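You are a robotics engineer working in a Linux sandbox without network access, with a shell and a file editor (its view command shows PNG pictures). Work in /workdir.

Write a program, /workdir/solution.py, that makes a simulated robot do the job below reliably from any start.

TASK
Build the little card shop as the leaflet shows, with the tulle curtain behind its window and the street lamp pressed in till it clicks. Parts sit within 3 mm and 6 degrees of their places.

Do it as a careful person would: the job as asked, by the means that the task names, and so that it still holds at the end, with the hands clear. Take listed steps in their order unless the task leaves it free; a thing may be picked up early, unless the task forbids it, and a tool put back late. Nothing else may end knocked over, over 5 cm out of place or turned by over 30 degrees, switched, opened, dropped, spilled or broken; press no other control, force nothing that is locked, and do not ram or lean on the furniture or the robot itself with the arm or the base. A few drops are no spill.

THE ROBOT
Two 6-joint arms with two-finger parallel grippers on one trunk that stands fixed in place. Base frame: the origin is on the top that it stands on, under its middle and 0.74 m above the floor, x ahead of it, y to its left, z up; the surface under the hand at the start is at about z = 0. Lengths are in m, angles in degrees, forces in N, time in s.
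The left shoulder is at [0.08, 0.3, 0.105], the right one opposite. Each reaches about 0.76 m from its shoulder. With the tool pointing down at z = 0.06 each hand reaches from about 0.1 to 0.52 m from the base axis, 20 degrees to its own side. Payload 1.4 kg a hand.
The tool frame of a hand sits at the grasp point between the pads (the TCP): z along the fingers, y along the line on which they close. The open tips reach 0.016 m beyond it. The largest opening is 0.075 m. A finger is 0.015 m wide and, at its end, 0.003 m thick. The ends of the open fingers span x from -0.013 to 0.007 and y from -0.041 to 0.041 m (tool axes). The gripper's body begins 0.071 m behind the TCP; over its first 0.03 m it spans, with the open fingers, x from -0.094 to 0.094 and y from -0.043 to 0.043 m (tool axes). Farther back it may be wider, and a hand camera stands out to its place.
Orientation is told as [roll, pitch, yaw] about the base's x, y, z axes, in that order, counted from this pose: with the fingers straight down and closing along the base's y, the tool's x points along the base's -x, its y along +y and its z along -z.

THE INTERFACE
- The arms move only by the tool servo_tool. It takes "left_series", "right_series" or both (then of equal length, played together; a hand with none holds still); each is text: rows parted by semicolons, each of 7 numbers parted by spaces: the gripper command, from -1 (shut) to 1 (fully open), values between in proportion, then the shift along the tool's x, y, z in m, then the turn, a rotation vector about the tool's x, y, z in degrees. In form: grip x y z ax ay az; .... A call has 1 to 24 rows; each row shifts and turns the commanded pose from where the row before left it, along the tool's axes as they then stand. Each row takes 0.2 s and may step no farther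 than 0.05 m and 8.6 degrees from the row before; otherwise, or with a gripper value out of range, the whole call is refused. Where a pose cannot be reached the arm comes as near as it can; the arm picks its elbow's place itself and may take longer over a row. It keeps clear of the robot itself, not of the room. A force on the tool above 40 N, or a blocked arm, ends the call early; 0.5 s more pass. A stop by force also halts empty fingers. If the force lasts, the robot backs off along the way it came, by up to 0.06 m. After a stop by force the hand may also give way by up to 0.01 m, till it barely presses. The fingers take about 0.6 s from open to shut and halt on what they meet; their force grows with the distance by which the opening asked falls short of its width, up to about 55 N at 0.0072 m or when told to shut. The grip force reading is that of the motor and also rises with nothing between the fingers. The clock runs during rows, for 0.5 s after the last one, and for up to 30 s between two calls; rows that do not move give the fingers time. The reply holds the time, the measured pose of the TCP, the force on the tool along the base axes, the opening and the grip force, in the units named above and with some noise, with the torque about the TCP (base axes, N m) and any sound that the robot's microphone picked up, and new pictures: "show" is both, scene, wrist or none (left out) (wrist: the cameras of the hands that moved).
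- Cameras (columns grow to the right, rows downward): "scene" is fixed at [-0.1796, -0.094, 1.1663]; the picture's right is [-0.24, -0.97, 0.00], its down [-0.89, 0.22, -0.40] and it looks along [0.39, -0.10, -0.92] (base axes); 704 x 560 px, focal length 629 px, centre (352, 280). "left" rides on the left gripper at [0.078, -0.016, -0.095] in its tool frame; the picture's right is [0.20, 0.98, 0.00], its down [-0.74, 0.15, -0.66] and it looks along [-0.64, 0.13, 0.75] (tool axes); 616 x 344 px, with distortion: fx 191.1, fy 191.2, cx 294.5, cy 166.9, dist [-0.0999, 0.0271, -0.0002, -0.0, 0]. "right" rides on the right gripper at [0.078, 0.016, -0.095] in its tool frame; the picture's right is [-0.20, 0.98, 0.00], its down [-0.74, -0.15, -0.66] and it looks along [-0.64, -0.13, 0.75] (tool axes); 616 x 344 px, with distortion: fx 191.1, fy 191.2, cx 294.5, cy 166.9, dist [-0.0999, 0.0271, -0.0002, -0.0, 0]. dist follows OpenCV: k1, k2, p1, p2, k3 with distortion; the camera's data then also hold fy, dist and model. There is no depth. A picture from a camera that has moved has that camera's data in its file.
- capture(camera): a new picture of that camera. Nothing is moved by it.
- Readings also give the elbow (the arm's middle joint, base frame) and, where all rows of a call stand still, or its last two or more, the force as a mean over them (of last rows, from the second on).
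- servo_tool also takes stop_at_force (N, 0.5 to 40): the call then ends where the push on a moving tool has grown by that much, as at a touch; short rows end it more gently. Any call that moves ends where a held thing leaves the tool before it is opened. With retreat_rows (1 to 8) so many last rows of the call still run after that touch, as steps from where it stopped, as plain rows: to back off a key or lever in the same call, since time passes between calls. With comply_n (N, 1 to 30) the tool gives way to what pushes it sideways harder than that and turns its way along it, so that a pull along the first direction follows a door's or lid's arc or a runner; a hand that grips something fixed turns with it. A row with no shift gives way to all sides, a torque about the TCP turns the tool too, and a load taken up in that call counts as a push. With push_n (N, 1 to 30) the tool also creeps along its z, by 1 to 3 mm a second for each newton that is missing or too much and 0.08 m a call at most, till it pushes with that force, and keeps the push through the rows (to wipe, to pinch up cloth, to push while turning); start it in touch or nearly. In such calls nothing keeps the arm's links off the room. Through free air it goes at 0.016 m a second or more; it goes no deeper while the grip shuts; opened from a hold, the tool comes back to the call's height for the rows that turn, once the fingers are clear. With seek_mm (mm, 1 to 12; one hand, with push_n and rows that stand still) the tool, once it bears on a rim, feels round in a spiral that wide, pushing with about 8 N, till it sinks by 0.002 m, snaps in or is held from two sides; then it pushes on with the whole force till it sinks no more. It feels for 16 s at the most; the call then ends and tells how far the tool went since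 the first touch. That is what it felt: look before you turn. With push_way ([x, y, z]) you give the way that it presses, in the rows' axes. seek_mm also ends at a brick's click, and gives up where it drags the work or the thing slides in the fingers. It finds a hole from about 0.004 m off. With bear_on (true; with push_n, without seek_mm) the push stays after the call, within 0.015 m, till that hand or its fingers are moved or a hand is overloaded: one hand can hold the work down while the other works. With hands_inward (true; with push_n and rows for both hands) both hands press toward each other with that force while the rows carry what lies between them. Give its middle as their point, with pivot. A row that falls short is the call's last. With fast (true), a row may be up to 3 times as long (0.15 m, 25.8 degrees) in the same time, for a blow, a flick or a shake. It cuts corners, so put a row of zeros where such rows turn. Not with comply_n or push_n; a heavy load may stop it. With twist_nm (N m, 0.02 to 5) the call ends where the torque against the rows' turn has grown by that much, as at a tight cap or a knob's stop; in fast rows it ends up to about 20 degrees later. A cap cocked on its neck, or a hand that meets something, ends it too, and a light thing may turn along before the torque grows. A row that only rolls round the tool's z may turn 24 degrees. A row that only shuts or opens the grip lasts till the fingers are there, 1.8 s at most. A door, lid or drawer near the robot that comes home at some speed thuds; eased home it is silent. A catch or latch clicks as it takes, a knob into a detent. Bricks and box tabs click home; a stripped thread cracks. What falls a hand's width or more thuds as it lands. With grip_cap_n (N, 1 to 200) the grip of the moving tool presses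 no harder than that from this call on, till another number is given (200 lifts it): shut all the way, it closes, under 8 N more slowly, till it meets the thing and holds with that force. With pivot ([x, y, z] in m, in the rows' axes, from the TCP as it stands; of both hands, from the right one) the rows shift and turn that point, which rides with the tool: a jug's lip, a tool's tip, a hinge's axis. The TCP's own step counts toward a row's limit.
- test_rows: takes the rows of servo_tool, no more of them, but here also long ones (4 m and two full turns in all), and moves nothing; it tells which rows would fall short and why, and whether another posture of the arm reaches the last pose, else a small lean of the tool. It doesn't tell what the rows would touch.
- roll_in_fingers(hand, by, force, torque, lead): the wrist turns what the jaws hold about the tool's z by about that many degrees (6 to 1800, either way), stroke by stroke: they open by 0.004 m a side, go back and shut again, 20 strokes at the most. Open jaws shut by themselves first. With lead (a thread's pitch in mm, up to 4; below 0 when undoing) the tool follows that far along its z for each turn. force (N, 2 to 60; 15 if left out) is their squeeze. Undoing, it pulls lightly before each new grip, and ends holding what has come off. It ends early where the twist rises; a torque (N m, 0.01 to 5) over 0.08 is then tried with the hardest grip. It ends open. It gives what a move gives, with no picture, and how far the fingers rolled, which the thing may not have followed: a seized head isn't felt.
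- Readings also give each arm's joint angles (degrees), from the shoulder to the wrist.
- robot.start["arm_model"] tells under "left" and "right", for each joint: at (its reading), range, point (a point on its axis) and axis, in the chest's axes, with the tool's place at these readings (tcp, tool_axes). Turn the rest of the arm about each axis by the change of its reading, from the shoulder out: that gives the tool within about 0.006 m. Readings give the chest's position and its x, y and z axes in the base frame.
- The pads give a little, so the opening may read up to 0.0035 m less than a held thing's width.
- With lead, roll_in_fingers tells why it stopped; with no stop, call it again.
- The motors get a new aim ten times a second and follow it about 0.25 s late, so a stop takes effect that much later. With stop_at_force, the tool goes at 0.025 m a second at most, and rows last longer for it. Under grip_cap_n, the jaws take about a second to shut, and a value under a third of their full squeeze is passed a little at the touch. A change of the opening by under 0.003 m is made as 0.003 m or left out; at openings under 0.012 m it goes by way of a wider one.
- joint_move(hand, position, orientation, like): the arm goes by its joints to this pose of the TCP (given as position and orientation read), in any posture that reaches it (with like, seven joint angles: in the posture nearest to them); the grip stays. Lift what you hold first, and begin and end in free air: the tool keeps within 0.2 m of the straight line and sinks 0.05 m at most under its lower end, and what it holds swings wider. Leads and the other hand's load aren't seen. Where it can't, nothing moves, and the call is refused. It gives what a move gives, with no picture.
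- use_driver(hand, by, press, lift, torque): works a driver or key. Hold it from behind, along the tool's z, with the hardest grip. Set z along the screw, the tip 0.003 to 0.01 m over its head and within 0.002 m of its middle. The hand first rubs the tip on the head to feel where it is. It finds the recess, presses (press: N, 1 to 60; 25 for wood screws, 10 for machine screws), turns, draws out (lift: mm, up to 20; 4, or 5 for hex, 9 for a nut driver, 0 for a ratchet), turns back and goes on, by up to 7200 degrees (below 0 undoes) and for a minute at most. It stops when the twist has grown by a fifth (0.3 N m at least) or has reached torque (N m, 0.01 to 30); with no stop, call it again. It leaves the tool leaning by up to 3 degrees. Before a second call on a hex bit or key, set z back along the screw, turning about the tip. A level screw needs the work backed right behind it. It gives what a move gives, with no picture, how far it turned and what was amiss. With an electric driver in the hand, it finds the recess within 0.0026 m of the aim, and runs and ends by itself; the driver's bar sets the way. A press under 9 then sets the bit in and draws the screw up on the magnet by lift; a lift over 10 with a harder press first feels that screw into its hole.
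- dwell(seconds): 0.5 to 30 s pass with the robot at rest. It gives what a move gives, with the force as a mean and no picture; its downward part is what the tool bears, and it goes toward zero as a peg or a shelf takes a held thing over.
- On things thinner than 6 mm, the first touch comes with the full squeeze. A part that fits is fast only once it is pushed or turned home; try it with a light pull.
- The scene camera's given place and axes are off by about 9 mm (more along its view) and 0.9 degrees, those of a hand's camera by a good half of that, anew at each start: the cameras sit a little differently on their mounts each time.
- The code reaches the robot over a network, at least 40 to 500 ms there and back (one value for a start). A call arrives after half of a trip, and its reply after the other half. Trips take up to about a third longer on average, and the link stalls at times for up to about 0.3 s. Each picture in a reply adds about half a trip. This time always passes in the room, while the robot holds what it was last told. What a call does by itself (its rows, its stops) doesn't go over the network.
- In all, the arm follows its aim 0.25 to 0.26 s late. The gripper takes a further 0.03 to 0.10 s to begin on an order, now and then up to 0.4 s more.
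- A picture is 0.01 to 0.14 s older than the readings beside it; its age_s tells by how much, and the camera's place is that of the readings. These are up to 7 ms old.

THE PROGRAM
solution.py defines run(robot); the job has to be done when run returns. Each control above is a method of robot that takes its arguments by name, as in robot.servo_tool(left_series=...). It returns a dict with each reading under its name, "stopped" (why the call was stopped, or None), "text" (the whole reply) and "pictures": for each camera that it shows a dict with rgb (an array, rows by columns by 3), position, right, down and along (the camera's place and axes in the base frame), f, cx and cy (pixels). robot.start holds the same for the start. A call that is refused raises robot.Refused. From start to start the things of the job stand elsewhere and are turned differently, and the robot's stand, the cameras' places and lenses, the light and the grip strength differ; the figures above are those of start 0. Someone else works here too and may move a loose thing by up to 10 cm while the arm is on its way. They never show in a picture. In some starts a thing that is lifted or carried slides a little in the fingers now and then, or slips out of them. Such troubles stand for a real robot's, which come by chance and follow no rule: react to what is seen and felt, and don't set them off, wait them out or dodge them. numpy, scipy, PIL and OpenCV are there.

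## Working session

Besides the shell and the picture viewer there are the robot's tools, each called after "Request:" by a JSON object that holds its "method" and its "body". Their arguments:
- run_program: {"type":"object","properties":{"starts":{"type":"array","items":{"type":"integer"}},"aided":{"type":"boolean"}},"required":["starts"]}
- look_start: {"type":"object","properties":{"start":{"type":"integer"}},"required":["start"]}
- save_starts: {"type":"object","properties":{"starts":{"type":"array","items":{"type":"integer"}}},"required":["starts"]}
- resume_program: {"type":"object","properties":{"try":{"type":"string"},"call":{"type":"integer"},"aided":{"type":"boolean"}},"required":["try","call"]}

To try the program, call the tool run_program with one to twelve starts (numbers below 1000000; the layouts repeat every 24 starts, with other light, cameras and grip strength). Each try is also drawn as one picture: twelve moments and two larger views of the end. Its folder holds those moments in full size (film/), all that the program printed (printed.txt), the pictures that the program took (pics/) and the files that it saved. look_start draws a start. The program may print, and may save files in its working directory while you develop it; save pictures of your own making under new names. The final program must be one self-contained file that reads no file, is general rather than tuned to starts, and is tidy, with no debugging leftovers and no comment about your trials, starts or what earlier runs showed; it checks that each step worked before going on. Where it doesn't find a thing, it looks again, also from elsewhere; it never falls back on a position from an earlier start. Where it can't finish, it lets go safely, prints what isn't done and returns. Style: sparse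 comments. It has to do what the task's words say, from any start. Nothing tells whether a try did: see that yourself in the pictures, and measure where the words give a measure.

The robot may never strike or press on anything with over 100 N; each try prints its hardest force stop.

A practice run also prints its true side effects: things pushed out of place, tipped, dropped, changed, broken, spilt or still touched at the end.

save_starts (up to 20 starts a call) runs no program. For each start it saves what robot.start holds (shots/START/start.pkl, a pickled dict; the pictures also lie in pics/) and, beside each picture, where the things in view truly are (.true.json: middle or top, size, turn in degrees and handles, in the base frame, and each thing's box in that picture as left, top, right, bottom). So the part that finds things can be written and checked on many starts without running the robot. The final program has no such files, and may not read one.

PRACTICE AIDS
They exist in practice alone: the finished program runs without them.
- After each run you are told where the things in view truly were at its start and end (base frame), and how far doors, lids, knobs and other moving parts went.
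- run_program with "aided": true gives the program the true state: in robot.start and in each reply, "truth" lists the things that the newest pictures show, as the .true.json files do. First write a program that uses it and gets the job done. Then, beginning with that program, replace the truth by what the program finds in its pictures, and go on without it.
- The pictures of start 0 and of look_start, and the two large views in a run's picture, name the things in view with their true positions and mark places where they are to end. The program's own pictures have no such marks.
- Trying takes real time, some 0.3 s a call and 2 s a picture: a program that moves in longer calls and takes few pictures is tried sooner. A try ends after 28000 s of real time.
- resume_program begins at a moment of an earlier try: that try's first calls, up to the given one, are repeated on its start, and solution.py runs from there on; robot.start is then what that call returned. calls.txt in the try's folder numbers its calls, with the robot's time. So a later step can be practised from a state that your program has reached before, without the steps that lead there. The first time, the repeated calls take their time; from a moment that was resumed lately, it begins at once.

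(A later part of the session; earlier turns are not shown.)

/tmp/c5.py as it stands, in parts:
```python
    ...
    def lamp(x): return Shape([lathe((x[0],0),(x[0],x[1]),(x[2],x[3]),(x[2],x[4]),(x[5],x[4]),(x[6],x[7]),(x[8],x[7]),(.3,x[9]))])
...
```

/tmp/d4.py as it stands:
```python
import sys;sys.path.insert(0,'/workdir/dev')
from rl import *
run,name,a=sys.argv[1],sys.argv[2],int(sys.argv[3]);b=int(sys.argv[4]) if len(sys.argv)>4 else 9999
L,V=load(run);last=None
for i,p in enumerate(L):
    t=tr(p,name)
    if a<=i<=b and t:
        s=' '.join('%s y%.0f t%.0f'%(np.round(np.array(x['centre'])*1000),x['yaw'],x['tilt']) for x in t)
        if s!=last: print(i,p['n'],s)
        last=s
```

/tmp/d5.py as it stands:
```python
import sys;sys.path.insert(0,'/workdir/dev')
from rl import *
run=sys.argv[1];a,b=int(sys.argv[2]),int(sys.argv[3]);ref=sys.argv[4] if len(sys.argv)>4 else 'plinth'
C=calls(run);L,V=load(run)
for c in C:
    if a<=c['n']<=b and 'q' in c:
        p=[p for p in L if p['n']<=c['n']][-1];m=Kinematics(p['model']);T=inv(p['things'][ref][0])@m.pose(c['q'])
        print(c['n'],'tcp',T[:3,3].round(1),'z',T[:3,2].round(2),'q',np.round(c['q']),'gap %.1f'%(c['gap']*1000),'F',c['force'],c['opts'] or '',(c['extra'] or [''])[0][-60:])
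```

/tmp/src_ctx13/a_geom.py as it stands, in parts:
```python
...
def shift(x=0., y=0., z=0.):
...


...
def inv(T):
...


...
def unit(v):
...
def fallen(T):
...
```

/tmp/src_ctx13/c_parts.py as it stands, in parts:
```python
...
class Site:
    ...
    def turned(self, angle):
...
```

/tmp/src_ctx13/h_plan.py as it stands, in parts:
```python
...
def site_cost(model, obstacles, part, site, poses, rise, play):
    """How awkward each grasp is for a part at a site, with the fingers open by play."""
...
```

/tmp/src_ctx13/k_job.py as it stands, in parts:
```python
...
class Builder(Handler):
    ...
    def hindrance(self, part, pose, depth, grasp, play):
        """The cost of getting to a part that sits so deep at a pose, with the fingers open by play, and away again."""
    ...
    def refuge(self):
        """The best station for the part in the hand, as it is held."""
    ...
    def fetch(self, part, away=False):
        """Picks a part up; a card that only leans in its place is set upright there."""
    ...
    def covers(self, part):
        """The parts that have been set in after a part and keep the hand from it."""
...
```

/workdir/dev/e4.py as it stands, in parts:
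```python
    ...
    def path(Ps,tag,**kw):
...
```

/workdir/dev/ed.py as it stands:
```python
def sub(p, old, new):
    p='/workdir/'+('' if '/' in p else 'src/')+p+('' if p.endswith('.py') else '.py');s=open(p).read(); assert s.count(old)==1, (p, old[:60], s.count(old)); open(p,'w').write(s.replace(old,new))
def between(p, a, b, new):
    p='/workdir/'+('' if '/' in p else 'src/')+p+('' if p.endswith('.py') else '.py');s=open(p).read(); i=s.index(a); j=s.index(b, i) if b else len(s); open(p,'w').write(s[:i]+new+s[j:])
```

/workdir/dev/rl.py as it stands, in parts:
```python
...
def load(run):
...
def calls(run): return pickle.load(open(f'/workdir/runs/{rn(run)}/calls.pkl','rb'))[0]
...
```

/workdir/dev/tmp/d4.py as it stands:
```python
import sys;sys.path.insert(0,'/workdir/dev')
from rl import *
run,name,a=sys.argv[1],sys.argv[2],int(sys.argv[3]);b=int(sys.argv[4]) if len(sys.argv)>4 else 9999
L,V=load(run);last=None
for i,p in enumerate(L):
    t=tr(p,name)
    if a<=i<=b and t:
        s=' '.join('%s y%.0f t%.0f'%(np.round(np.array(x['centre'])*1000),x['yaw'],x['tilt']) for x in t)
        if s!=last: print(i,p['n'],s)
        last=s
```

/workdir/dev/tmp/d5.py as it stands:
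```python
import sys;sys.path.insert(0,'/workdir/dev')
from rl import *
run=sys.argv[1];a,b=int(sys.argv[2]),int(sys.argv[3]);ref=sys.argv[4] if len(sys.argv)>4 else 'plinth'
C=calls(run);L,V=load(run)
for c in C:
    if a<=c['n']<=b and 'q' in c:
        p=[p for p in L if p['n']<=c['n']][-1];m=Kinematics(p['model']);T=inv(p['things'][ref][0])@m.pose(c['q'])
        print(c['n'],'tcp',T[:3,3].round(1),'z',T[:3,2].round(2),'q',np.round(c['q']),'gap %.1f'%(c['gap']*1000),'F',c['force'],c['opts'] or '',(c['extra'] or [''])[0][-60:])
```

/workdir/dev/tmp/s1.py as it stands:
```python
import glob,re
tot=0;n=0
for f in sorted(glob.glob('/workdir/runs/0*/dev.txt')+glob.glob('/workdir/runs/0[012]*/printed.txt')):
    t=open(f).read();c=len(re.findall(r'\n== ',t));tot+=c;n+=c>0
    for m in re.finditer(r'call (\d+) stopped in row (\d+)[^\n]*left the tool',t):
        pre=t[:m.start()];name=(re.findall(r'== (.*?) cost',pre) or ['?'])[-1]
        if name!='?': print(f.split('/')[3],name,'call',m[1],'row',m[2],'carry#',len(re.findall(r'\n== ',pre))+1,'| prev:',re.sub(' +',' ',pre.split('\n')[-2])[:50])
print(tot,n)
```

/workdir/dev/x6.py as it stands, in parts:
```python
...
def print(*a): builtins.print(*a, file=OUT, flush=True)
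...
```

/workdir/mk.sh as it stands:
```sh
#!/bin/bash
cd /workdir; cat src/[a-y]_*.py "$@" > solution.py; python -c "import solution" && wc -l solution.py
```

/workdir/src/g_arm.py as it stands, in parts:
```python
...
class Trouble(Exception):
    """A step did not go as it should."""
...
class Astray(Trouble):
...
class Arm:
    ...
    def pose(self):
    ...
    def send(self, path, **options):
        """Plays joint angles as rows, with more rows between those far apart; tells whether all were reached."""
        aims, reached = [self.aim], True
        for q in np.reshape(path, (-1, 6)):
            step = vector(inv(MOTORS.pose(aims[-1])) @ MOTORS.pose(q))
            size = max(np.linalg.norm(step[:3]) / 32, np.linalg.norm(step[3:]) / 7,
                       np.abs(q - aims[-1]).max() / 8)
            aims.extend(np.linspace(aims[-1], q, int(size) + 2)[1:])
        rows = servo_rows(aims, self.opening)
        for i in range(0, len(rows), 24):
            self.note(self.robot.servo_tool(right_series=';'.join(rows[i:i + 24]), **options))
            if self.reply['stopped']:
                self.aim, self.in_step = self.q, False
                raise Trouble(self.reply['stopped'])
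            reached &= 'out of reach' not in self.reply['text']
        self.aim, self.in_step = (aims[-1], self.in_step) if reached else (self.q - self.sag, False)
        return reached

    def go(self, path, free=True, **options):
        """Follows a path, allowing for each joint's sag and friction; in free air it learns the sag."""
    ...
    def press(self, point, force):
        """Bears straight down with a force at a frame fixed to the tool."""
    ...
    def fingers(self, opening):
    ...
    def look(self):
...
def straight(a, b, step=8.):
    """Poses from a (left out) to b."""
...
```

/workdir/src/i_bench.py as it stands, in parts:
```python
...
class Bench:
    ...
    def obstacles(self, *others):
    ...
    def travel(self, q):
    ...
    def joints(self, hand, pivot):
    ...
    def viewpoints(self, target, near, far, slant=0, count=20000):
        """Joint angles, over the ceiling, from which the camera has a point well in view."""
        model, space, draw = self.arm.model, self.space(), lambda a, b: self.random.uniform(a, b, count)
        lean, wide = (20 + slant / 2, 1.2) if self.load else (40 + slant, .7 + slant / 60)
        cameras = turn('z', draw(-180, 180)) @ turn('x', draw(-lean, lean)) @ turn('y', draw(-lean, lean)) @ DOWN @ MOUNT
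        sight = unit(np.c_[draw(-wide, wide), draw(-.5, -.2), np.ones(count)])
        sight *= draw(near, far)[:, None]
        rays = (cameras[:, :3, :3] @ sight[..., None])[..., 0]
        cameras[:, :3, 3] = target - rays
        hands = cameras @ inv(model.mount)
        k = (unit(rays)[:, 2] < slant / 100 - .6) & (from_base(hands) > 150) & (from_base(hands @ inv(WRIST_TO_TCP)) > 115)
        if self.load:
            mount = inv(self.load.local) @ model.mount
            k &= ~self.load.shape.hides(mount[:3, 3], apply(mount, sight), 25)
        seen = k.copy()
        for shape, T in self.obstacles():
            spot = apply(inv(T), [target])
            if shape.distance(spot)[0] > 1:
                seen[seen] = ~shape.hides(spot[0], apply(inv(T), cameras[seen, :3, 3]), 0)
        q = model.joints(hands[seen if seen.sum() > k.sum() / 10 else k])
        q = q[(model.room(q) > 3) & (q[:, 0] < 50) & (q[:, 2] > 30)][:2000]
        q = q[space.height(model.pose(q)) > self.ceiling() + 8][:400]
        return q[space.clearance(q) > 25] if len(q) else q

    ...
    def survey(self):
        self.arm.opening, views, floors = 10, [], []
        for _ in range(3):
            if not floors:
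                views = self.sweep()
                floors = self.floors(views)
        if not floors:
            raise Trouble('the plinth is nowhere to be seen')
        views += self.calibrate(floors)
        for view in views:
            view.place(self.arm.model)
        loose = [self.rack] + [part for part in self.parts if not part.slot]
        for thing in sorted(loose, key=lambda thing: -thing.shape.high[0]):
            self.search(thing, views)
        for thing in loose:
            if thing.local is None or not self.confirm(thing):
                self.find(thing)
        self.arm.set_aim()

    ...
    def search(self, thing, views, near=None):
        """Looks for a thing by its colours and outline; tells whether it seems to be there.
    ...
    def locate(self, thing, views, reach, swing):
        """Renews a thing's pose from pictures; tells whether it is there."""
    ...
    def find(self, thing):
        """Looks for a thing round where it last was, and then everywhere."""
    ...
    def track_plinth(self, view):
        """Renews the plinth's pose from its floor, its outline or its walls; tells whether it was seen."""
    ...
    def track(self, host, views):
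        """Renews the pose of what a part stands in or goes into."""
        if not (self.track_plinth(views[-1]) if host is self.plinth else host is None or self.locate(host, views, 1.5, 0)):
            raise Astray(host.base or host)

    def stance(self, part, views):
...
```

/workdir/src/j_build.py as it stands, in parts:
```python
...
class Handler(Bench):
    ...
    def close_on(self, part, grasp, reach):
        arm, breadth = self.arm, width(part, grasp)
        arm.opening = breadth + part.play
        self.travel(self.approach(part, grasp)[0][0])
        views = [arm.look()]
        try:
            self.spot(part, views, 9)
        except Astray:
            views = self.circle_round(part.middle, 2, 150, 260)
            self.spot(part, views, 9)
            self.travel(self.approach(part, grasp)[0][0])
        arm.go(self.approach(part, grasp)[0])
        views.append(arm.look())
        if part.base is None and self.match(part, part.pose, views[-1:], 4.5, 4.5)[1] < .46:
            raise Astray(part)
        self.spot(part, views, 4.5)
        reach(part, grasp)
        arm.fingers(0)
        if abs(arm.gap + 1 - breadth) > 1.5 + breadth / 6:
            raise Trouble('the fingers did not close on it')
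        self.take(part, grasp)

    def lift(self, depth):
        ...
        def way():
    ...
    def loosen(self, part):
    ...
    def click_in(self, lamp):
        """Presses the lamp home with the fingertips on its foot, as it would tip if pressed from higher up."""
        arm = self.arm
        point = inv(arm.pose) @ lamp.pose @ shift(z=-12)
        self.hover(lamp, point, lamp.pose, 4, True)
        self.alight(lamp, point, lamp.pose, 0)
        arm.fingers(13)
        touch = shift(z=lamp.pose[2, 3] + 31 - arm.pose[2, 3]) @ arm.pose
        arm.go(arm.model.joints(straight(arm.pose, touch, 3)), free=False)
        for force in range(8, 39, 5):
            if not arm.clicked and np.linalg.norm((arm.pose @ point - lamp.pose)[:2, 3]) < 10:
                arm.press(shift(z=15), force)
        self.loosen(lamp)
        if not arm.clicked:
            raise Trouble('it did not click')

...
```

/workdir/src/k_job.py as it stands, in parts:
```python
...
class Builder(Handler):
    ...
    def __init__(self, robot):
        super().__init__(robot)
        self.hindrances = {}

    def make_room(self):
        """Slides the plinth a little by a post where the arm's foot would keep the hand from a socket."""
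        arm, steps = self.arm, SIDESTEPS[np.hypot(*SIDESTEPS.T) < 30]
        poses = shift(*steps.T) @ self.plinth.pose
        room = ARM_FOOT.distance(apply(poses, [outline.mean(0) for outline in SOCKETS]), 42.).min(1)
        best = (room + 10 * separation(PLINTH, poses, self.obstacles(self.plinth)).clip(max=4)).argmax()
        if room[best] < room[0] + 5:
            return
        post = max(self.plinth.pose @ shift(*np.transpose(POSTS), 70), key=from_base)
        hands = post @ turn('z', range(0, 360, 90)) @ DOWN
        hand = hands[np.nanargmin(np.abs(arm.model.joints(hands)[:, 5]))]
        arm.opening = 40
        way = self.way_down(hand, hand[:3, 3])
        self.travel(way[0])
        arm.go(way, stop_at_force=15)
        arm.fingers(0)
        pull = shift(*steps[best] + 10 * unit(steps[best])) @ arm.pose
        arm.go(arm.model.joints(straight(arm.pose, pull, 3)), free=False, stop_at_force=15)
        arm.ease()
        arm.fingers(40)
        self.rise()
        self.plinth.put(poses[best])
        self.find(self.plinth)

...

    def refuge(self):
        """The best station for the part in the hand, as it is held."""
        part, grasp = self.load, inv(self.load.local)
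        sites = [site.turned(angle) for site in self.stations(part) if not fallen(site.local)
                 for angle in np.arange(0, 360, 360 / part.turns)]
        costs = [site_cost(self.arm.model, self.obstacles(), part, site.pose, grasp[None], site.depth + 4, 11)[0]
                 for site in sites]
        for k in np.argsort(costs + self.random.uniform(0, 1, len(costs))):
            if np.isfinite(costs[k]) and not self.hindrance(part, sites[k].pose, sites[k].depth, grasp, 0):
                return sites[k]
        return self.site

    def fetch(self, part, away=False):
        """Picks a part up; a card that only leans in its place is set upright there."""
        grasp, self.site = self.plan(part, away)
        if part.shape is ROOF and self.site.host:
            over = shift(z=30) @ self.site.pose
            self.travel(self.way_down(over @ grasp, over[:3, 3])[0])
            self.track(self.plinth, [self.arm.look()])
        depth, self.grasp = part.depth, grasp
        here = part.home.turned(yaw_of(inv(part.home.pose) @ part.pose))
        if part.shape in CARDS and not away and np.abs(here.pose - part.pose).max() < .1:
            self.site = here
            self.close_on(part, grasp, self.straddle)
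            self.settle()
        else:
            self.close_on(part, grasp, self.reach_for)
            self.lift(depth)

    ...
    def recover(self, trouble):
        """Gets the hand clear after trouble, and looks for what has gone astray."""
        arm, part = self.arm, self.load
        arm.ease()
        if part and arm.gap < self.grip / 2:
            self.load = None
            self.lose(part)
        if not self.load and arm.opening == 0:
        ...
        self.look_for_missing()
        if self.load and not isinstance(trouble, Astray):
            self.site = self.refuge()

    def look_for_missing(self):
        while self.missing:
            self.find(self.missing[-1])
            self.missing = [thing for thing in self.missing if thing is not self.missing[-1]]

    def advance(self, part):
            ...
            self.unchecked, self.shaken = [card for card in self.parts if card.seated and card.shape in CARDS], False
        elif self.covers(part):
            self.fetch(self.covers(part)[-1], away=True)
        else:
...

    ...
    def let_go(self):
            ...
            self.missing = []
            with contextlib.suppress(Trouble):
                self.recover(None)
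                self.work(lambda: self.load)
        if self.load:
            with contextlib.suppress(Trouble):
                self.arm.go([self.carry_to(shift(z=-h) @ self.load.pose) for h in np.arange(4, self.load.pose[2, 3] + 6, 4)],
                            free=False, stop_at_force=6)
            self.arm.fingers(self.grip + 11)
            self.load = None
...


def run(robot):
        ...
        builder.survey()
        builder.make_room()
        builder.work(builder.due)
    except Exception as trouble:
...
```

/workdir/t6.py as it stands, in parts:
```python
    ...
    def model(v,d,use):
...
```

```bash
cd /workdir && python dev/tmp/d5.py 49_46 716 727 | cut -c1-140; grep -n -A16 '^== lamp' runs/049_start59/dev.txt | cut -c1-150 | sed -n 8,17p;  grep -n -A14 '^== lamp' runs/049_start47/dev.txt | cut -c1-150 | sed -n 8,14p; python - <<'E'
import sys;sys.path.insert(0,'/workdir/dev')
from rl import *
for d in ['49_46','49_47','49_59']+['48_%d'%s for s in (36,40,42,43,44,45)]+['47_34','47_35']:
    C=calls(d);k=[i for i,c in enumerate(C) if 'snap' in ''.join(c['extra'])][0]
    print(d,[round(c['gap']*1000,1) for c in C[k-4:k+4]])
E
```

```text
716 tcp [-79.5 -59.6  51. ] z [-0.03  0.17 -0.99] q [-51.  -4. 127.  56.  84.  89.] gap 27.4 F [0.1, 1.1, -1.0]  
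717 tcp [-79.4 -59.7  51. ] z [-0.03  0.17 -0.99] q [-51.  -4. 127.  56.  84.  89.] gap 27.4 F [0.4, -0.5, 0.3]  
718 tcp [-80.5 -59.9  45.9] z [-0.05  0.16 -0.99] q [-51.  -2. 127.  56.  84.  89.] gap 27.4 F [0.8, -0.9, 1.1]  
719 tcp [-80.5 -59.8  45.9] z [-0.05  0.16 -0.99] q [-51.  -2. 127.  56.  84.  89.] gap 13.3 F [-0.5, 1.3, 0.5] {'grip_cap_n': 200} 
720 tcp [-80.3 -59.5  39.4] z [-0.05  0.16 -0.99] q [-51.  -2. 128.  55.  84.  89.] gap 13.4 F [-0.4, 0.0, 1.8]  
721 tcp [-80.7 -60.8  38. ] z [-0.05  0.15 -0.99] q [-51.  -2. 128.  55.  85.  89.] gap 13.0 F [0.0, 0.3, 9.6]  
722 tcp [-80.2 -62.1  36. ] z [-0.06  0.14 -0.99] q [-51.  -1. 128.  55.  85.  89.] gap 13.3 F [1.0, -0.9, 14.5]  heard: snap
723 tcp [-80.  -60.2  37.7] z [-0.05  0.16 -0.99] q [-51.  -2. 128.  55.  84.  89.] gap 13.3 F [-1.2, 0.2, 2.7]  
725 tcp [-79.9 -59.9  38.1] z [-0.05  0.16 -0.99] q [-51.  -2. 128.  54.  84.  89.] gap 13.1 F [-0.6, -0.9, 1.2]  
726 tcp [-79.4 -61.3 129.1] z [-0.05  0.15 -0.99] q [-51.  -6. 110.  76.  85.  90.] gap 13.0 F [0.1, 0.7, -1.2]  heard: pop
144-   plinth [  36.41 -524.13    0.17 -178.7 ] 0.6
145-   lower -2 [-0.28 -0.94  1.11  0.22 -0.24  0.07] F [1.0, -0.1, 5.1]
146-   press 6 [-0.27 -1.7   1.02  0.13 -0.26  0.07] F [-0.8, 0.4, 6.6]
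147-   press 8 [ -0.89  -1.62  30.81 178.04  22.96   1.69] F [0.3, -0.6, 9.7]
148-   press 13 [ -0.68  -2.59  29.65 177.54  23.07   1.92] F [-0.4, -1.1, 15.7]
149-   !! call 546 None ['heard: snap']
150-   press 18 [ -0.73  -2.66  28.28 177.31  23.37   2.11] F [-0.7, -1.1, 18.1]
151-   !! call 548 stopped in row 1 (right hand): the held thing left the tool; the commanded pose is now the measured one ['stopped in row 1 (right h
152-Trouble with the lamp: stopped in row 1 (right hand): the held thing left the tool; the commanded pose is now the measured one.
153- recover 548 136
153-   locate lamp 132 0.81 [ 102.56 -677.59    0.01   22.29]
154-   locate lamp 133 0.82 [ 102.83 -677.68   -0.02   22.29]
155-   take [ 1.76 -0.71 -0.07  0.21 -0.08  0.  ] [ 1.76 -0.71 -0.07  0.21 -0.08  0.  ]
156-   gap 16.2 force 55 call 536
157-   plinth [ 221.43 -475.47    0.05 -170.85] 0.75
158-   plinth [ 221.46 -475.68    0.03 -170.83] 0.71
159-   plinth [ 220.91 -475.91    0.43 -171.04] 0.67
49_46 [27.4, 13.3, 13.4, 13.0, 13.3, 13.3, 13.1, 13.1]
49_47 [27.3, 13.2, 13.2, 12.7, 13.0, 13.0, 12.7, 26.7]
49_59 [13.3, 12.6, 13.1, 13.3, 13.3, 13.1, 13.1, 13.1]
48_36 [27.4, 13.4, 13.6, 11.0, 11.0, 11.0, 11.0, 27.0]
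48_40 [27.4, 13.4, 11.0, 11.0, 11.0, 11.0, 11.0, 27.0]
48_42 [27.4, 13.3, 10.6, 10.6, 10.6, 10.3, 10.3, 27.4]
48_43 [27.4, 27.4, 13.3, 11.1, 11.1, 11.1, 11.1, 27.4]
48_44 [27.3, 13.2, 13.5, 11.1, 11.1, 11.1, 11.1, 27.3]
48_45 [27.3, 13.3, 11.1, 11.1, 11.1, 11.1, 11.1, 27.0]
47_34 [27.3, 13.3, 14.0, 12.1, 12.1, 12.1, 12.1, 26.9]
47_35 [27.4, 27.4, 13.4, 10.9, 10.9, 10.9, 10.9, 26.9]
```

```bash
cd /workdir && grep -A46 '^== left pot' runs/049_start46/dev.txt | grep -v 'lower [12]' | cut -c1-130 ; python dev/tmp/v2.py "left pot" 49_46 113 114 115 116 119 123
```

```text
== left pot cost 4.0 tilt -40 [ 0.  0. 27.] to [  6. -58.  16.] pic 112 call 470
   locate left pot 112 0.55 [ 321.38 -856.41    0.1     0.  ]
   locate left pot 113 0.49 [ 323.56 -857.51    0.28    0.  ]
   take [-0.63  0.21  1.04  0.13 -0.09 -0.01] [-0.63  0.21  1.04  0.13 -0.09 -0.01]
   gap 21.4 force 55 call 488
   plinth [ 349.81 -492.41    0.    -65.94] 0.78
   plinth [ 350.12 -494.23   -0.48  -66.19] 0.84
   plinth [ 350.39 -494.27   -0.14  -66.09] 0.84
   lower -2 [ 0.36 -0.54  5.74 -0.28 -0.09 -0.21] F [-0.5, -2.5, 5.7]
   lower -2 [ 0.63  0.23  5.94 -0.29 -0.27 -0.29] F [-0.3, -0.8, 6.1]
   lower -2 [ 4.08  2.28  5.85 -0.33 -0.02 -0.37] F [-0.5, -1.9, 8.1]
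   load 119 0.45 0.49 [ 0.25 -0.25  2.5 ] 
   plinth [ 350.44 -494.29   -0.19  -66.12] 0.84
   lower -2 [-0.07 -0.85  5.8  -0.32 -0.43 -0.39] F [-1.7, -2.7, 7.5]
   lower -2 [ 1.1  -2.28  5.27 -0.65 -0.26 -0.33] F [-0.8, 1.0, 5.5]
   lower -2 [-1.28  1.06  5.73 -0.2  -0.06 -0.39] F [-0.4, -1.9, 7.0]
   load 120 0.33 0.41 [ 0.25 -0.75  3.  ] 
   plinth [ 350.2  -494.01   -0.18  -66.22] 0.82
   lower -2 [ 1.46  0.25  5.89 -0.28  0.09 -0.39] F [-0.1, -1.5, 7.1]
   lower -2 [-1.72 -1.31  5.89 -0.37 -0.15 -0.38] F [-1.0, -1.8, 6.9]
   lower -2 [ 1.89 -2.53  5.73 -0.14 -0.13 -0.3 ] F [-0.3, -0.9, 6.4]
   load 121 0.42 0.49 [0.   0.   6.75] 
   plinth [ 350.06 -494.57   -0.26  -66.26] 0.85
   lower -2 [-2.1   2.32  6.08 -0.2  -0.04 -0.35] F [-0.4, -1.6, 6.0]
   lower -2 [ 0.57 -1.6   5.81 -0.52 -0.09 -0.35] F [-0.6, -3.0, 8.2]
   lower -2 [-1.91  0.08  5.82 -0.23  0.02 -0.21] F [-0.1, -2.8, 6.9]
   load 122 0.40 0.48 [ 0.5  -0.25  6.  ] 
   plinth [ 349.46 -493.47   -0.06  -66.58] 0.81
   lower -2 [ 0.41  1.55  6.02 -0.13  0.25 -0.14] F [-0.3, -1.7, 5.5]
   lower -2 [-0.3  -2.04  5.67 -0.16  0.12  0.03] F [-0.5, -1.4, 4.7]
   lower -2 [ 1.12 -5.03  0.7  -0.18  0.34 -0.03] F [0.1, 0.3, 1.0]
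   press 6 [ 0.82 -4.01 -2.16  0.11  0.44  0.03] F [1.0, -2.0, 6.0]
 examine left pot 0.68 [-0.3 -0.3  0.  -0.1 -0.1 -0. ] TRUE [  0.77  -0.28   0.   -15.  ] tilt 0 pic 124 1
```

View /tmp/o.png

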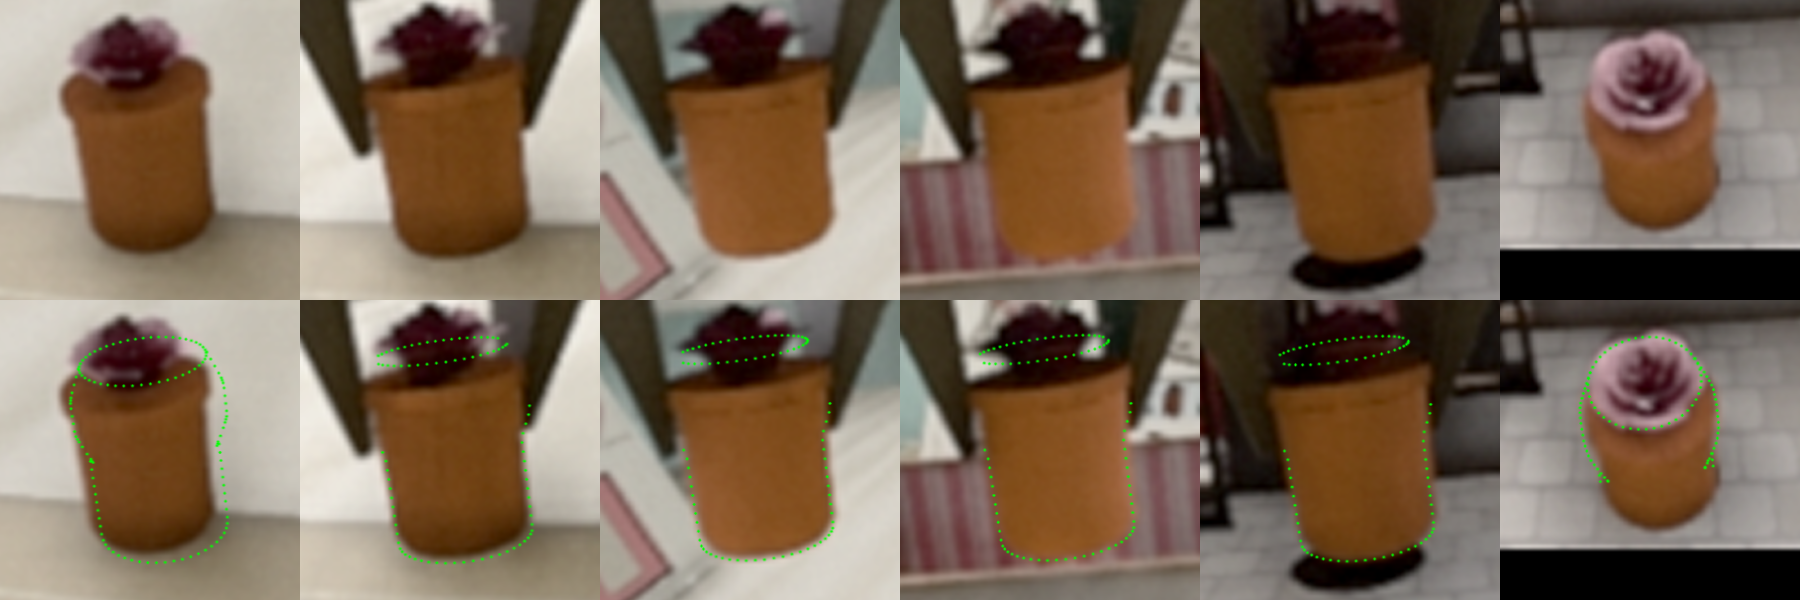

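```bash
cd /workdir/dev && cat > /tmp/e.py <<'E'
from ed import *
sub('g_arm','''                self.aim, self.in_step = self.q, False
                raise Trouble(self.reply['stopped'])
''','''                self.aim, self.in_step = self.q, False
                row = re.search(r'row (\\d+).*left the tool', self.reply['stopped'])
                if row and self.opening:
                    # Open fingers that only leant on a thing have lost nothing.
                    return self.send(aims[i + int(row[1]):], **options)
                raise Trouble(self.reply['stopped'])
''')
sub('j_build','''        if abs(arm.gap + 1 - breadth) > 1.5 + breadth / 6:
            raise''','''        if abs(arm.gap + 1 - breadth) > 1.5 + breadth / 6:
            arm.fingers(max(breadth, arm.gap) + 11)
            self.unchecked += [part] * bool(part.base)
            raise''')
between('j_build','''        arm.fingers(13)
''','''        self.loosen(lamp)
''','''        with contextlib.suppress(Trouble):
            arm.fingers(13)
            touch = shift(z=lamp.pose[2, 3] + 31 - arm.pose[2, 3]) @ arm.pose
            arm.go(arm.model.joints(straight(arm.pose, touch, 3)), free=False)
            for force in range(8, 39, 5):
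                if not arm.clicked and np.linalg.norm((arm.pose @ point - lamp.pose)[:2, 3]) < 10:
                    arm.press(shift(z=15), force)
''')
sub('k_job','''        self.travel(way[0])
        arm.go(way, stop_at_force=15)
        arm.fingers(0)
        pull = shift(*steps[best] + 10 * unit(steps[best])) @ arm.pose
        arm.go(arm.model.joints(straight(arm.pose, pull, 3)), free=False, stop_at_force=15)
''','''        self.travel(way[0])
        with contextlib.suppress(Trouble):
            self.track(self.plinth, [arm.look()])
            arm.go(way, stop_at_force=15)
            arm.fingers(0)
            pull = shift(*steps[best] + 10 * unit(steps[best])) @ arm.pose
            arm.go(arm.model.joints(straight(arm.pose, pull, 3)), free=False, stop_at_force=15)
''')
E
PYTHONPATH=. python /tmp/e.py; cd ..; ./mk.sh dev/hook.py dev/x6.py; grep -n -E 'plinth|^==|search' runs/049_start59/dev.txt | head -24 | cut -c1-110; grep -n -E 'plinth|^==' runs/049_start47/dev.txt | head -8 | cut -c1-110; python dev/tmp/d4.py 49_47 plinth 0 | head;  python dev/tmp/d4.py 49_59 plinth 0 | head
```

```text
2189 solution.py
1:   search rack 0.58 0.51 tilt 0
2:   search roof 0.74 0.61 tilt 0
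3:   search counter 0.51 0.62 tilt 0
4:   search dress form 0.76 0.52 tilt 0
5:   search left pot 0.85 0.60 tilt 0
6:   search right pot 0.73 0.55 tilt 0
7:   search lamp 0.70 0.71 tilt 0
8:   search chimney 0.76 0.66 tilt 0
17:   plinth [  36.12 -523.81   -0.03 -179.33] 0.81
18:== counter cost 0.3 tilt -5 [ 0.  0. 31.] to [-34.  34.  16.] pic 41 call 109
23:   plinth [  35.32 -523.82   -0.31 -179.46] [ 92.   590.87 197.98  91.     4.36]
24:   plinth [  36.46 -523.72   -0.08 -179.23] [ 74.   371.77 167.73  67.     6.81]
25:   plinth [  36.83 -523.79    0.04 -179.17] [ 74.   347.99 168.29  62.     5.68]
29:== dress form cost 0.0 tilt -0 [ 0.  0. 54.] to [26. 14. 16.] pic 49 call 143
34:   plinth [  35.05 -523.64   -0.03 -179.4 ] [106.   514.72 201.47 102.     5.35]
35:   plinth [  35.52 -523.79    0.24 -179.41] [ 86.   392.35 167.19  73.     5.83]
36:   plinth [  36.47 -523.88    0.12 -179.23] [ 82.   355.24 142.82  68.     5.6 ]
40:== curtain cost 0.8 tilt -5 [18.  0. 77.] to [26. -8. 16.] pic 57 call 176
45:   plinth [  35.23 -523.84   -0.19 -179.45] [ 88.   492.07 111.03  80.     5.56]
46:   plinth [  35.61 -523.66   -0.33 -179.39] [ 91.   440.5  102.93  80.     6.26]
47:   plinth [  35.79 -524.11    0.03 -179.37] [ 89.   436.75 100.48  78.     6.62]
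52:== rear wall cost 0.8 tilt -0 [ 0.  0. 66.] to [  0.  62. 101.] pic 67 call 219
57:   plinth [  35.45 -524.35   -0.03 -179.68] [108.   391.43 114.63 110.     7.81]
58:   plinth [  35.7  -524.3    -0.32 -179.76] [ 95.   394.97 110.34  94.     6.36]
17:== counter cost 2.3 tilt -30 [ 7.  0. 31.] to [-34.  34.  16.] pic 37 call 90
22:   plinth [ 220.28 -475.31   -0.04 -170.73] 0.82
23:   plinth [ 220.77 -475.      0.17 -170.85] [ 97.   290.87  91.87  90.    10.44]
24:   plinth [ 221.11 -474.82    0.38 -170.72] [103.   270.2   92.52  92.    10.62]
28:== dress form cost 0.7 tilt 10 [ 0.  0. 54.] to [26. 14. 16.] pic 45 call 124
33:   plinth [ 220.4  -473.92    0.14 -170.39] [114.   591.38 271.92 114.     4.04]
34:   plinth [ 219.64 -474.46    0.33 -170.68] [102.   393.52 208.05  82.     5.07]
35:   plinth [ 219.75 -474.22    0.46 -170.63] [103.   382.5  206.22  82.     5.05]
0 4 [ 155. -528.   51.] y-172 t0
29 68 [ 228. -477.   51.] y-171 t0
60 198 [ 228. -477.   51.] y-172 t0
94 346 [ 228. -478.   51.] y-172 t0
0 4 [ 132. -477.   51.] y-176 t0
37 100 [ 126. -501.   51.] y-179 t0
38 103 [  45. -520.   51.] y-179 t0
112 428 [  44. -520.   51.] y-178 t0
136 558 [  67. -499.   51.] y-178 t0
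153 645 [  66. -499.   51.] y-178 t0
```

```bash
cd /workdir/dev && cat > /tmp/e.py <<'E'
from ed import *
sub('i_bench','''        if not (self.track_plinth(views[-1]) if host is self.plinth else host is None or self.locate(host, views, 1.5, 0)):
            raise Astray(host.base or host)
''','''        known = self.plinth.pose
        seen = self.track_plinth(views[-1]) if host is self.plinth else host is None or self.locate(host, views, 1.5, 0)
        if not seen or np.abs(self.plinth.pose - known).max() > 20:
            raise Astray(host.base or host)
''')
sub('i_bench','''        for thing in loose:
            if thing.local''','''        for thing in loose + [self.plinth]:
            if thing.local''')
between('k_job','''    def refuge(self):''','''    def fetch(''','''    def refuge(self, *preferred):
        """The best place for the part in the hand, as it is held: a preferred site or else a station."""
        part, grasp = self.load, inv(self.load.local)
        stations = [site.turned(angle) for site in self.stations(part) if not fallen(site.local)
                    for angle in np.arange(0, 360, 360 / part.turns)]
        for sites in (preferred, stations):
            costs = [site_cost(self.arm.model, self.obstacles(), part, site.pose, grasp[None], site.depth + 4, 11)[0]
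                     for site in sites]
            for k in np.argsort(costs + self.random.uniform(0, 1, len(costs))):
                if np.isfinite(costs[k]) and not self.hindrance(part, sites[k].pose, sites[k].depth, grasp, 0):
                    return sites[k]
        return self.site

''')
sub('k_job','''        if self.load and not isinstance(trouble, Astray):
            self.site = self.refuge()
''','''        if self.load:
            self.site = self.refuge(self.site) if isinstance(trouble, Astray) else self.refuge()
''')
sub('k_job','''            self.find(self.missing[-1])
''','''            self.find(self.missing[-1])
            self.roomy &= self.missing[-1] is not self.plinth
''')
sub('k_job','''        self.hindrances = {}

    def make_room''','''        self.hindrances, self.roomy = {}, False

    def make_room''')
sub('k_job','''        elif self.covers(part):
            self.fetch(self''','''        elif not self.roomy and not any(other.seated and other.slot for other in self.parts):
            self.roomy = True
            self.make_room()
        elif self.covers(part):
            self.fetch(self''')
sub('k_job','''        builder.make_room()
''','')
sub('k_job','''        with contextlib.suppress(Trouble):
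            self.track(self.plinth, [arm.look()])
''','''        self.track(self.plinth, [arm.look()])
        with contextlib.suppress(Trouble):
''')
E
PYTHONPATH=. python /tmp/e.py; cd ..; ./mk.sh dev/hook.py dev/x6.py; python dev/tmp/s1.py 2>&1 | tail -30
```

```text
2195 solution.py
021_start0 roof call 551 row 5 carry# 13 | prev:  locate roof 138 0.62 [ 378.63 -727.29 1.76 74.61]
022_start7 sign call 562 row 10 carry# 15 | prev:  take [-0.41 0.12 0.34 0.03 0.11 -0.02] [-0.28 0. 
022_start9 counter call 106 row 8 carry# 2 | prev:  plinth [ 207.84 -431.42 0.35 85.38] [ 70. 341.14 
033_start17 rear wall call 217 row 6 carry# 5 | prev:  gap 1.9 force 58 call 216
034_start20 counter call 98 row 8 carry# 2 | prev:  take [ 0.37 -0.07 0.38 0.21 -0.23 0.01] [ 0.37 -0
034_start20 counter call 808 row 9 carry# 30 | prev:  gap 37.1 force 57 call 804
034_start20 counter call 997 row 1 carry# 37 | prev:  load 264 0.08 0.51 [-1. 12.5 1. ] SLID
043_start36 lamp call 843 row 7 carry# 20 | prev:  take [-1.19 -0.44 -0.93 1.12 0.61 -0.07] [-1.19 -
047_start34 left pot call 435 row 5 carry# 10 | prev:  take [ 3.22 0.11 0.34 0.07 -0.22 -0. ] [ 3.22 0.1
049_start46 lamp call 724 row 1 carry# 12 | prev:  press 13 [ -1.67 0.89 27.92 177.58 -24.77 13.91] 
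049_start59 lamp call 548 row 1 carry# 12 | prev:  press 18 [ -0.73 -2.66 28.28 177.31 23.37 2.11] F
1010 70
```

Request:
{"method": "run_program", "body": {"starts": [46,59,48,49,50,51], "aided": true}}

```text
start 46: the program ran to its end; ended at 1271 s after 845 calls; force stops 0; side effects: none; picture: runs/050_start46/film.png
truly, at the start (base frame, m): shop plinth middle [0.349, -0.503, 0.051], turned -67.0 degrees; striped rear wall middle [0.443, -0.27, 0.048], turned -91.0 degrees; short side wall middle [0.331, -0.229, 0.048], turned -91.0 degrees; shop front wall middle [0.387, -0.269, 0.048], turned -91.0 degrees; tulle curtain middle [0.218, -0.307, 0.045], turned -91.0 degrees; arched gate middle [0.218, -0.217, 0.04], turned -91.0 degrees; little dress form middle [0.173, -0.736, 0.035], turned 47.0 degrees; little shop counter middle [0.014, -0.796, 0.017], turned 36.0 degrees; little rose pot middle [0.107, -0.539, 0.016], turned 146.0 degrees; little rose pot middle [0.316, -0.863, 0.016], turned -178.0 degrees; lattice roof middle [0.361, -0.741, 0.023], turned -92.0 degrees; roof sign middle [0.274, -0.223, 0.024], turned -91.0 degrees; brick chimney middle [0.244, -0.685, 0.017], turned 101.0 degrees; little street lamp middle [0.146, -0.829, 0.038], turned 77.0 degrees; slotted panel stand middle [0.329, -0.269, 0.009], turned -91.0 degrees; pink house page middle [0.37, 0.415, 0.005], turned -88.0 degrees
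truly, at the end (base frame, m): shop plinth middle [0.349, -0.503, 0.051], turned -67.0 degrees; short side wall middle [0.34, -0.428, 0.058], turned -157.0 degrees; shop front wall middle [0.329, -0.511, 0.058], turned -67.0 degrees; arched gate middle [0.298, -0.483, 0.042], turned 114.0 degrees; little rose pot middle [0.314, -0.567, 0.024], turned 35.0 degrees; little rose pot middle [0.298, -0.531, 0.024], turned -64.0 degrees; lattice roof middle [0.368, -0.495, 0.118], turned -68.0 degrees; roof sign middle [0.362, -0.481, 0.149], turned 111.0 degrees; brick chimney middle [0.38, -0.527, 0.148], turned 112.0 degrees; little street lamp middle [0.263, -0.452, 0.046], turned 130.0 degrees; pink house page middle [0.37, 0.415, 0.005], turned -88.0 degrees; scrapbook leaflet middle [0.579, 0.28, 0.133], turned -90.0 degrees; blue house page middle [0.37, 0.145, 0.005], turned -92.0 degrees; back cover middle [0.23, 0.28, 0.035], turned -90.0 degrees; slotted panel stand middle [0.329, -0.269, 0.009], turned -91.0 degrees; tulle curtain leaf middle [0.218, 0.46, 0.007], turned -92.0 degrees

start 59: the program ran to its end; ended at 1277 s after 711 calls; force stops 0; side effects: none; picture: runs/050_start59/film.png
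truly, at the start (base frame, m): shop plinth middle [0.132, -0.477, 0.051], turned -176.0 degrees; striped rear wall middle [0.425, -0.223, 0.048], turned -100.0 degrees; short side wall middle [0.253, -0.233, 0.048], turned -100.0 degrees; short side wall middle [0.322, -0.164, 0.048], turned -100.0 degrees; shop front wall middle [0.37, -0.213, 0.048], turned -100.0 degrees; tulle curtain middle [0.198, -0.223, 0.045], turned -100.0 degrees; arched gate middle [0.212, -0.134, 0.04], turned -100.0 degrees; little dress form middle [0.324, -0.545, 0.035], turned 112.0 degrees; little shop counter middle [0.377, -0.6, 0.017], turned 103.0 degrees; little rose pot middle [0.399, -0.4, 0.016], turned -37.0 degrees; little rose pot middle [0.069, -0.646, 0.016], turned 105.0 degrees; lattice roof middle [0.388, -0.728, 0.023], turned -176.0 degrees; roof sign middle [0.267, -0.149, 0.024], turned -100.0 degrees; brick chimney middle [0.313, -0.429, 0.017], turned -14.0 degrees; little street lamp middle [0.206, -0.692, 0.038], turned 98.0 degrees; blue house page middle [0.37, 0.245, 0.005], turned -92.0 degrees
truly, at the end (base frame, m): shop plinth middle [0.127, -0.499, 0.051], turned -179.0 degrees; shop front wall middle [0.127, -0.477, 0.058], turned -178.0 degrees; tulle curtain middle [0.101, -0.492, 0.047], turned 1.0 degrees; arched gate middle [0.164, -0.46, 0.042], turned 2.0 degrees; little rose pot middle [0.08, -0.442, 0.024], turned -82.0 degrees; little rose pot middle [0.12, -0.441, 0.024], turned -10.0 degrees; lattice roof middle [0.128, -0.519, 0.118], turned -180.0 degrees; roof sign middle [0.144, -0.519, 0.149], turned 179.0 degrees; brick chimney middle [0.092, -0.519, 0.148], turned -90.0 degrees; blue house page middle [0.37, 0.245, 0.005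], turned -92.0 degrees; scrapbook leaflet middle [0.579, 0.38, 0.133], turned -90.0 degrees; back cover middle [0.23, 0.38, 0.035], turned -90.0 degrees; shop-front cover middle [0.218, 0.2, 0.006], turned -88.0 degrees; pink house page middle [0.37, 0.515, 0.005], turned -88.0 degrees; slotted panel stand middle [0.314, -0.203, 0.009], turned -100.0 degrees; card shop leaflet middle [0.591, -0.42, 0.133], turned -90.0 degrees

start 48: the program ran to its end; ended at 1527 s after 903 calls; force stops 0; side effects: none; picture: runs/050_start48/film.png
truly, at the start (base frame, m): shop plinth middle [0.283, -0.46, 0.051], turned 77.0 degrees; striped rear wall middle [0.426, -0.176, 0.048], turned -84.0 degrees; short side wall middle [0.263, -0.232, 0.048], turned -84.0 degrees; short side wall middle [0.31, -0.147, 0.048], turned -84.0 degrees; shop front wall middle [0.37, -0.181, 0.048], turned -84.0 degrees; tulle curtain middle [0.207, -0.238, 0.045], turned -84.0 degrees; arched gate middle [0.197, -0.149, 0.04], turned -84.0 degrees; little dress form middle [0.214, -0.752, 0.035], turned -139.0 degrees; little shop counter middle [0.105, -0.516, 0.017], turned 70.0 degrees; little rose pot middle [0.427, -0.527, 0.016], turned -77.0 degrees; little rose pot middle [0.248, -0.633, 0.016], turned -7.0 degrees; lattice roof middle [0.383, -0.73, 0.023], turned 74.0 degrees; roof sign middle [0.253, -0.148, 0.024], turned -84.0 degrees; brick chimney middle [0.087, -0.613, 0.017], turned 20.0 degrees; little street lamp middle [0.149, -0.628, 0.038], turned 76.0 degrees; blue house page middle [0.37, 0.245, 0.005], turned -92.0 degrees
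truly, at the end (base frame, m): shop plinth middle [0.282, -0.459, 0.051], turned 76.0 degrees; striped rear wall middle [0.221, -0.444, 0.058], turned 76.0 degrees; little rose pot middle [0.339, -0.468, 0.024], turned -151.0 degrees; little rose pot middle [0.349, -0.429, 0.024], turned -51.0 degrees; lattice roof middle [0.262, -0.455, 0.118], turned 77.0 degrees; roof sign middle [0.259, -0.47, 0.149], turned 78.0 degrees; brick chimney middle [0.271, -0.42, 0.148], turned 77.0 degrees; little street lamp middle [0.32, -0.552, 0.046], turned 27.0 degrees; blue house page middle [0.37, 0.245, 0.005], turned -92.0 degrees; scrapbook leaflet middle [0.579, 0.38, 0.133], turned -90.0 degrees; back cover middle [0.23, 0.38, 0.035], turned -90.0 degrees; shop-front cover middle [0.218, 0.2, 0.006], turned -88.0 degrees; card shop leaflet middle [0.579, -0.388, 0.133], turned -89.0 degrees; pink house page middle [0.37, 0.515, 0.005], turned -88.0 degrees; slotted panel stand middle [0.311, -0.187, 0.009], turned -84.0 degrees; brass thumb nut middle [0.27, 0.08, 0.006], turned 90.0 degrees

start 49: the program ran to its end; ended at 1149 s after 692 calls; force stops 0; side effects: none; picture: runs/050_start49/film.png
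truly, at the start (base frame, m): shop plinth middle [0.328, -0.378, 0.051], turned -7.0 degrees; striped rear wall middle [0.435, -0.175, 0.048], turned -90.0 degrees; short side wall middle [0.267, -0.215, 0.048], turned -90.0 degrees; short side wall middle [0.323, -0.135, 0.048], turned -90.0 degrees; shop front wall middle [0.379, -0.175, 0.048], turned -90.0 degrees; tulle curtain middle [0.211, -0.215, 0.045], turned -90.0 degrees; arched gate middle [0.21, -0.125, 0.04], turned -90.0 degrees; little dress form middle [0.085, -0.629, 0.035], turned -158.0 degrees; little shop counter middle [0.104, -0.511, 0.017], turned 31.0 degrees; little rose pot middle [0.164, -0.466, 0.016], turned -161.0 degrees; little rose pot middle [0.152, -0.688, 0.016], turned 151.0 degrees; lattice roof middle [0.307, -0.584, 0.023], turned -94.0 degrees; roof sign middle [0.266, -0.13, 0.024], turned -90.0 degrees; brick chimney middle [0.372, -0.759, 0.017], turned -132.0 degrees; little street lamp middle [0.235, -0.758, 0.038], turned 58.0 degrees; blue house page middle [0.37, 0.245, 0.005], turned -92.0 degrees
truly, at the end (base frame, m): shop plinth middle [0.328, -0.378, 0.051], turned -7.0 degrees; short side wall middle [0.26, -0.349, 0.058], turned 83.0 degrees; arched gate middle [0.285, -0.412, 0.042], turned 174.0 degrees; little rose pot middle [0.367, -0.442, 0.024], turned 162.0 degrees; little rose pot middle [0.326, -0.436, 0.024], turned 69.0 degrees; lattice roof middle [0.33, -0.358, 0.118], turned -8.0 degrees; roof sign middle [0.314, -0.356, 0.149], turned 171.0 degrees; brick chimney middle [0.364, -0.364, 0.148], turned -98.0 degrees; little street lamp middle [0.241, -0.427, 0.046], turned -64.0 degrees; blue house page middle [0.37, 0.245, 0.005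], turned -92.0 degrees; scrapbook leaflet middle [0.579, 0.38, 0.133], turned -90.0 degrees; back cover middle [0.23, 0.38, 0.035], turned -90.0 degrees; shop-front cover middle [0.218, 0.2, 0.006], turned -88.0 degrees; card shop leaflet middle [0.588, -0.329, 0.133], turned -89.0 degrees; pink house page middle [0.37, 0.515, 0.005], turned -88.0 degrees; slotted panel stand middle [0.322, -0.175, 0.009], turned -90.0 degrees

start 50: the program ran to its end; ended at 1493 s after 648 calls; force stops 0; side effects: cs form is still touched; picture: runs/050_start50/film.png
truly, at the start (base frame, m): shop plinth middle [0.256, -0.348, 0.051], turned -97.0 degrees; striped rear wall middle [0.438, -0.128, 0.048], turned -90.0 degrees; short side wall middle [0.27, -0.168, 0.048], turned -90.0 degrees; short side wall middle [0.326, -0.088, 0.048], turned -90.0 degrees; shop front wall middle [0.382, -0.128, 0.048], turned -90.0 degrees; tulle curtain middle [0.214, -0.168, 0.045], turned -90.0 degrees; arched gate middle [0.212, -0.078, 0.04], turned -90.0 degrees; little dress form middle [0.13, -0.27, 0.035], turned 1.0 degrees; little shop counter middle [0.402, -0.458, 0.017], turned 118.0 degrees; little rose pot middle [0.44, -0.37, 0.016], turned 174.0 degrees; little rose pot middle [0.073, -0.577, 0.016], turned 152.0 degrees; lattice roof middle [0.381, -0.652, 0.023], turned -106.0 degrees; roof sign middle [0.268, -0.083, 0.024], turned -90.0 degrees; brick chimney middle [0.233, -0.552, 0.017], turned 106.0 degrees; little street lamp middle [0.277, -0.646, 0.038], turned 87.0 degrees; blue house page middle [0.37, 0.295, 0.005], turned -92.0 degrees
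truly, at the end (base frame, m): shop plinth middle [0.256, -0.348, 0.051], turned -97.0 degrees; striped rear wall middle [0.438, -0.128, 0.048], turned -90.0 degrees; short side wall middle [0.27, -0.168, 0.048], turned -90.0 degrees; short side wall middle [0.326, -0.088, 0.048], turned -90.0 degrees; shop front wall middle [0.382, -0.128, 0.048], turned -90.0 degrees; tulle curtain middle [0.214, -0.168, 0.045], turned -90.0 degrees; arched gate middle [0.212, -0.078, 0.04], turned -90.0 degrees; little dress form middle [0.115, -0.26, 0.035], turned 5.0 degrees; little rose pot middle [0.44, -0.37, 0.016], turned 174.0 degrees; little rose pot middle [0.073, -0.577, 0.016], turned 152.0 degrees; lattice roof middle [0.381, -0.652, 0.023], turned -106.0 degrees; roof sign middle [0.268, -0.083, 0.024], turned -90.0 degrees; brick chimney middle [0.233, -0.552, 0.017], turned 106.0 degrees; little street lamp middle [0.277, -0.646, 0.038], turned 87.0 degrees; blue house page middle [0.37, 0.295, 0.005], turned -92.0 degrees; shop-front cover middle [0.218, 0.25, 0.006], turned -88.0 degrees

start 51: the program ran to its end; ended at 1075 s after 489 calls; force stops 0; side effects: none; picture: runs/050_start51/film.png
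truly, at the start (base frame, m): shop plinth middle [0.2, -0.493, 0.051], turned 176.0 degrees; striped rear wall middle [0.435, -0.275, 0.048], turned -90.0 degrees; short side wall middle [0.267, -0.315, 0.048], turned -90.0 degrees; short side wall middle [0.323, -0.235, 0.048], turned -90.0 degrees; shop front wall middle [0.379, -0.275, 0.048], turned -90.0 degrees; tulle curtain middle [0.211, -0.315, 0.045], turned -90.0 degrees; arched gate middle [0.21, -0.225, 0.04], turned -90.0 degrees; little dress form middle [0.224, -0.716, 0.035], turned 14.0 degrees; little shop counter middle [0.321, -0.671, 0.017], turned -24.0 degrees; little rose pot middle [0.424, -0.438, 0.016], turned -68.0 degrees; little rose pot middle [0.432, -0.492, 0.016], turned -14.0 degrees; lattice roof middle [0.401, -0.835, 0.023], turned 90.0 degrees; roof sign middle [0.266, -0.23, 0.024], turned -90.0 degrees; brick chimney middle [0.096, -0.761, 0.017], turned 21.0 degrees; little street lamp middle [0.302, -0.727, 0.038], turned 119.0 degrees; slotted panel stand middle [0.322, -0.275, 0.009], turned -90.0 degrees
truly, at the end (base frame, m): shop plinth middle [0.2, -0.493, 0.051], turned 176.0 degrees; striped rear wall middle [0.435, -0.275, 0.048], turned -90.0 degrees; short side wall middle [0.267, -0.315, 0.048], turned -90.0 degrees; short side wall middle [0.323, -0.235, 0.048], turned -90.0 degrees; shop front wall middle [0.379, -0.275, 0.048], turned -90.0 degrees; arched gate middle [0.21, -0.225, 0.04], turned -90.0 degrees; little dress form middle [0.224, -0.716, 0.035], turned 14.0 degrees; little shop counter middle [0.237, -0.508, 0.026], turned 2.0 degrees; little rose pot middle [0.424, -0.438, 0.016], turned -68.0 degrees; little rose pot middle [0.432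, -0.492, 0.016], turned -14.0 degrees; lattice roof middle [0.401, -0.835, 0.023], turned 90.0 degrees; roof sign middle [0.266, -0.23, 0.024], turned -90.0 degrees; brick chimney middle [0.096, -0.761, 0.017], turned 21.0 degrees; little street lamp middle [0.302, -0.727, 0.038], turned 119.0 degrees; pink house page middle [0.37, 0.415, 0.005], turned -88.0 degrees; scrapbook leaflet middle [0.579, 0.28, 0.133], turned -90.0 degrees
```

```bash
cd /workdir && python dev/sum.py 50
```

```text
start46 counter x7 | T:left pot: the left pot is not where it was. | left pot x9 | slid lamp[ 0.25 0. -0.75] | The shop is built. | t 1271.2 MB 378 cpu 91
start48 BAD curtain [0, -6, 0] t11 | The curtain redo | BAD curtain [0, 4, 0] t5 | The curtain redo | BAD curtain [0, 6, 0] t11 | The curtain redo | BAD curtain [1, 3, 0] t4 | The curtain redo | lamp x4 | The shop is built. | t 1526.3 MB 390 cpu 100
start49 The shop is built. | t 1148.9 MB 380 cpu 83
start50 T:dress form: the dress form is not where it was. | !the arm would meet the | T:dress form: the fingers did not close on it. | Stopping: the dress form could not be set in. | Not done: dress form, curtain, rear wall, left wall, right wall, gate, front wall, left po | t 1492.1 MB 376 cpu 621
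start51 T:counter: stopped in row 8 (right hand): the held thing left the tool; the commanded pose | T:counter: the counter is nowhere to be seen. | Stopping: the counter could not be set in. | Not done: counter, dress form, curtain, rear wall, left wall, right wall, gate, front wall | t 1075.0 MB 854 cpu 183
start59 The shop is built. | t 1276.7 MB 380 cpu 89
```

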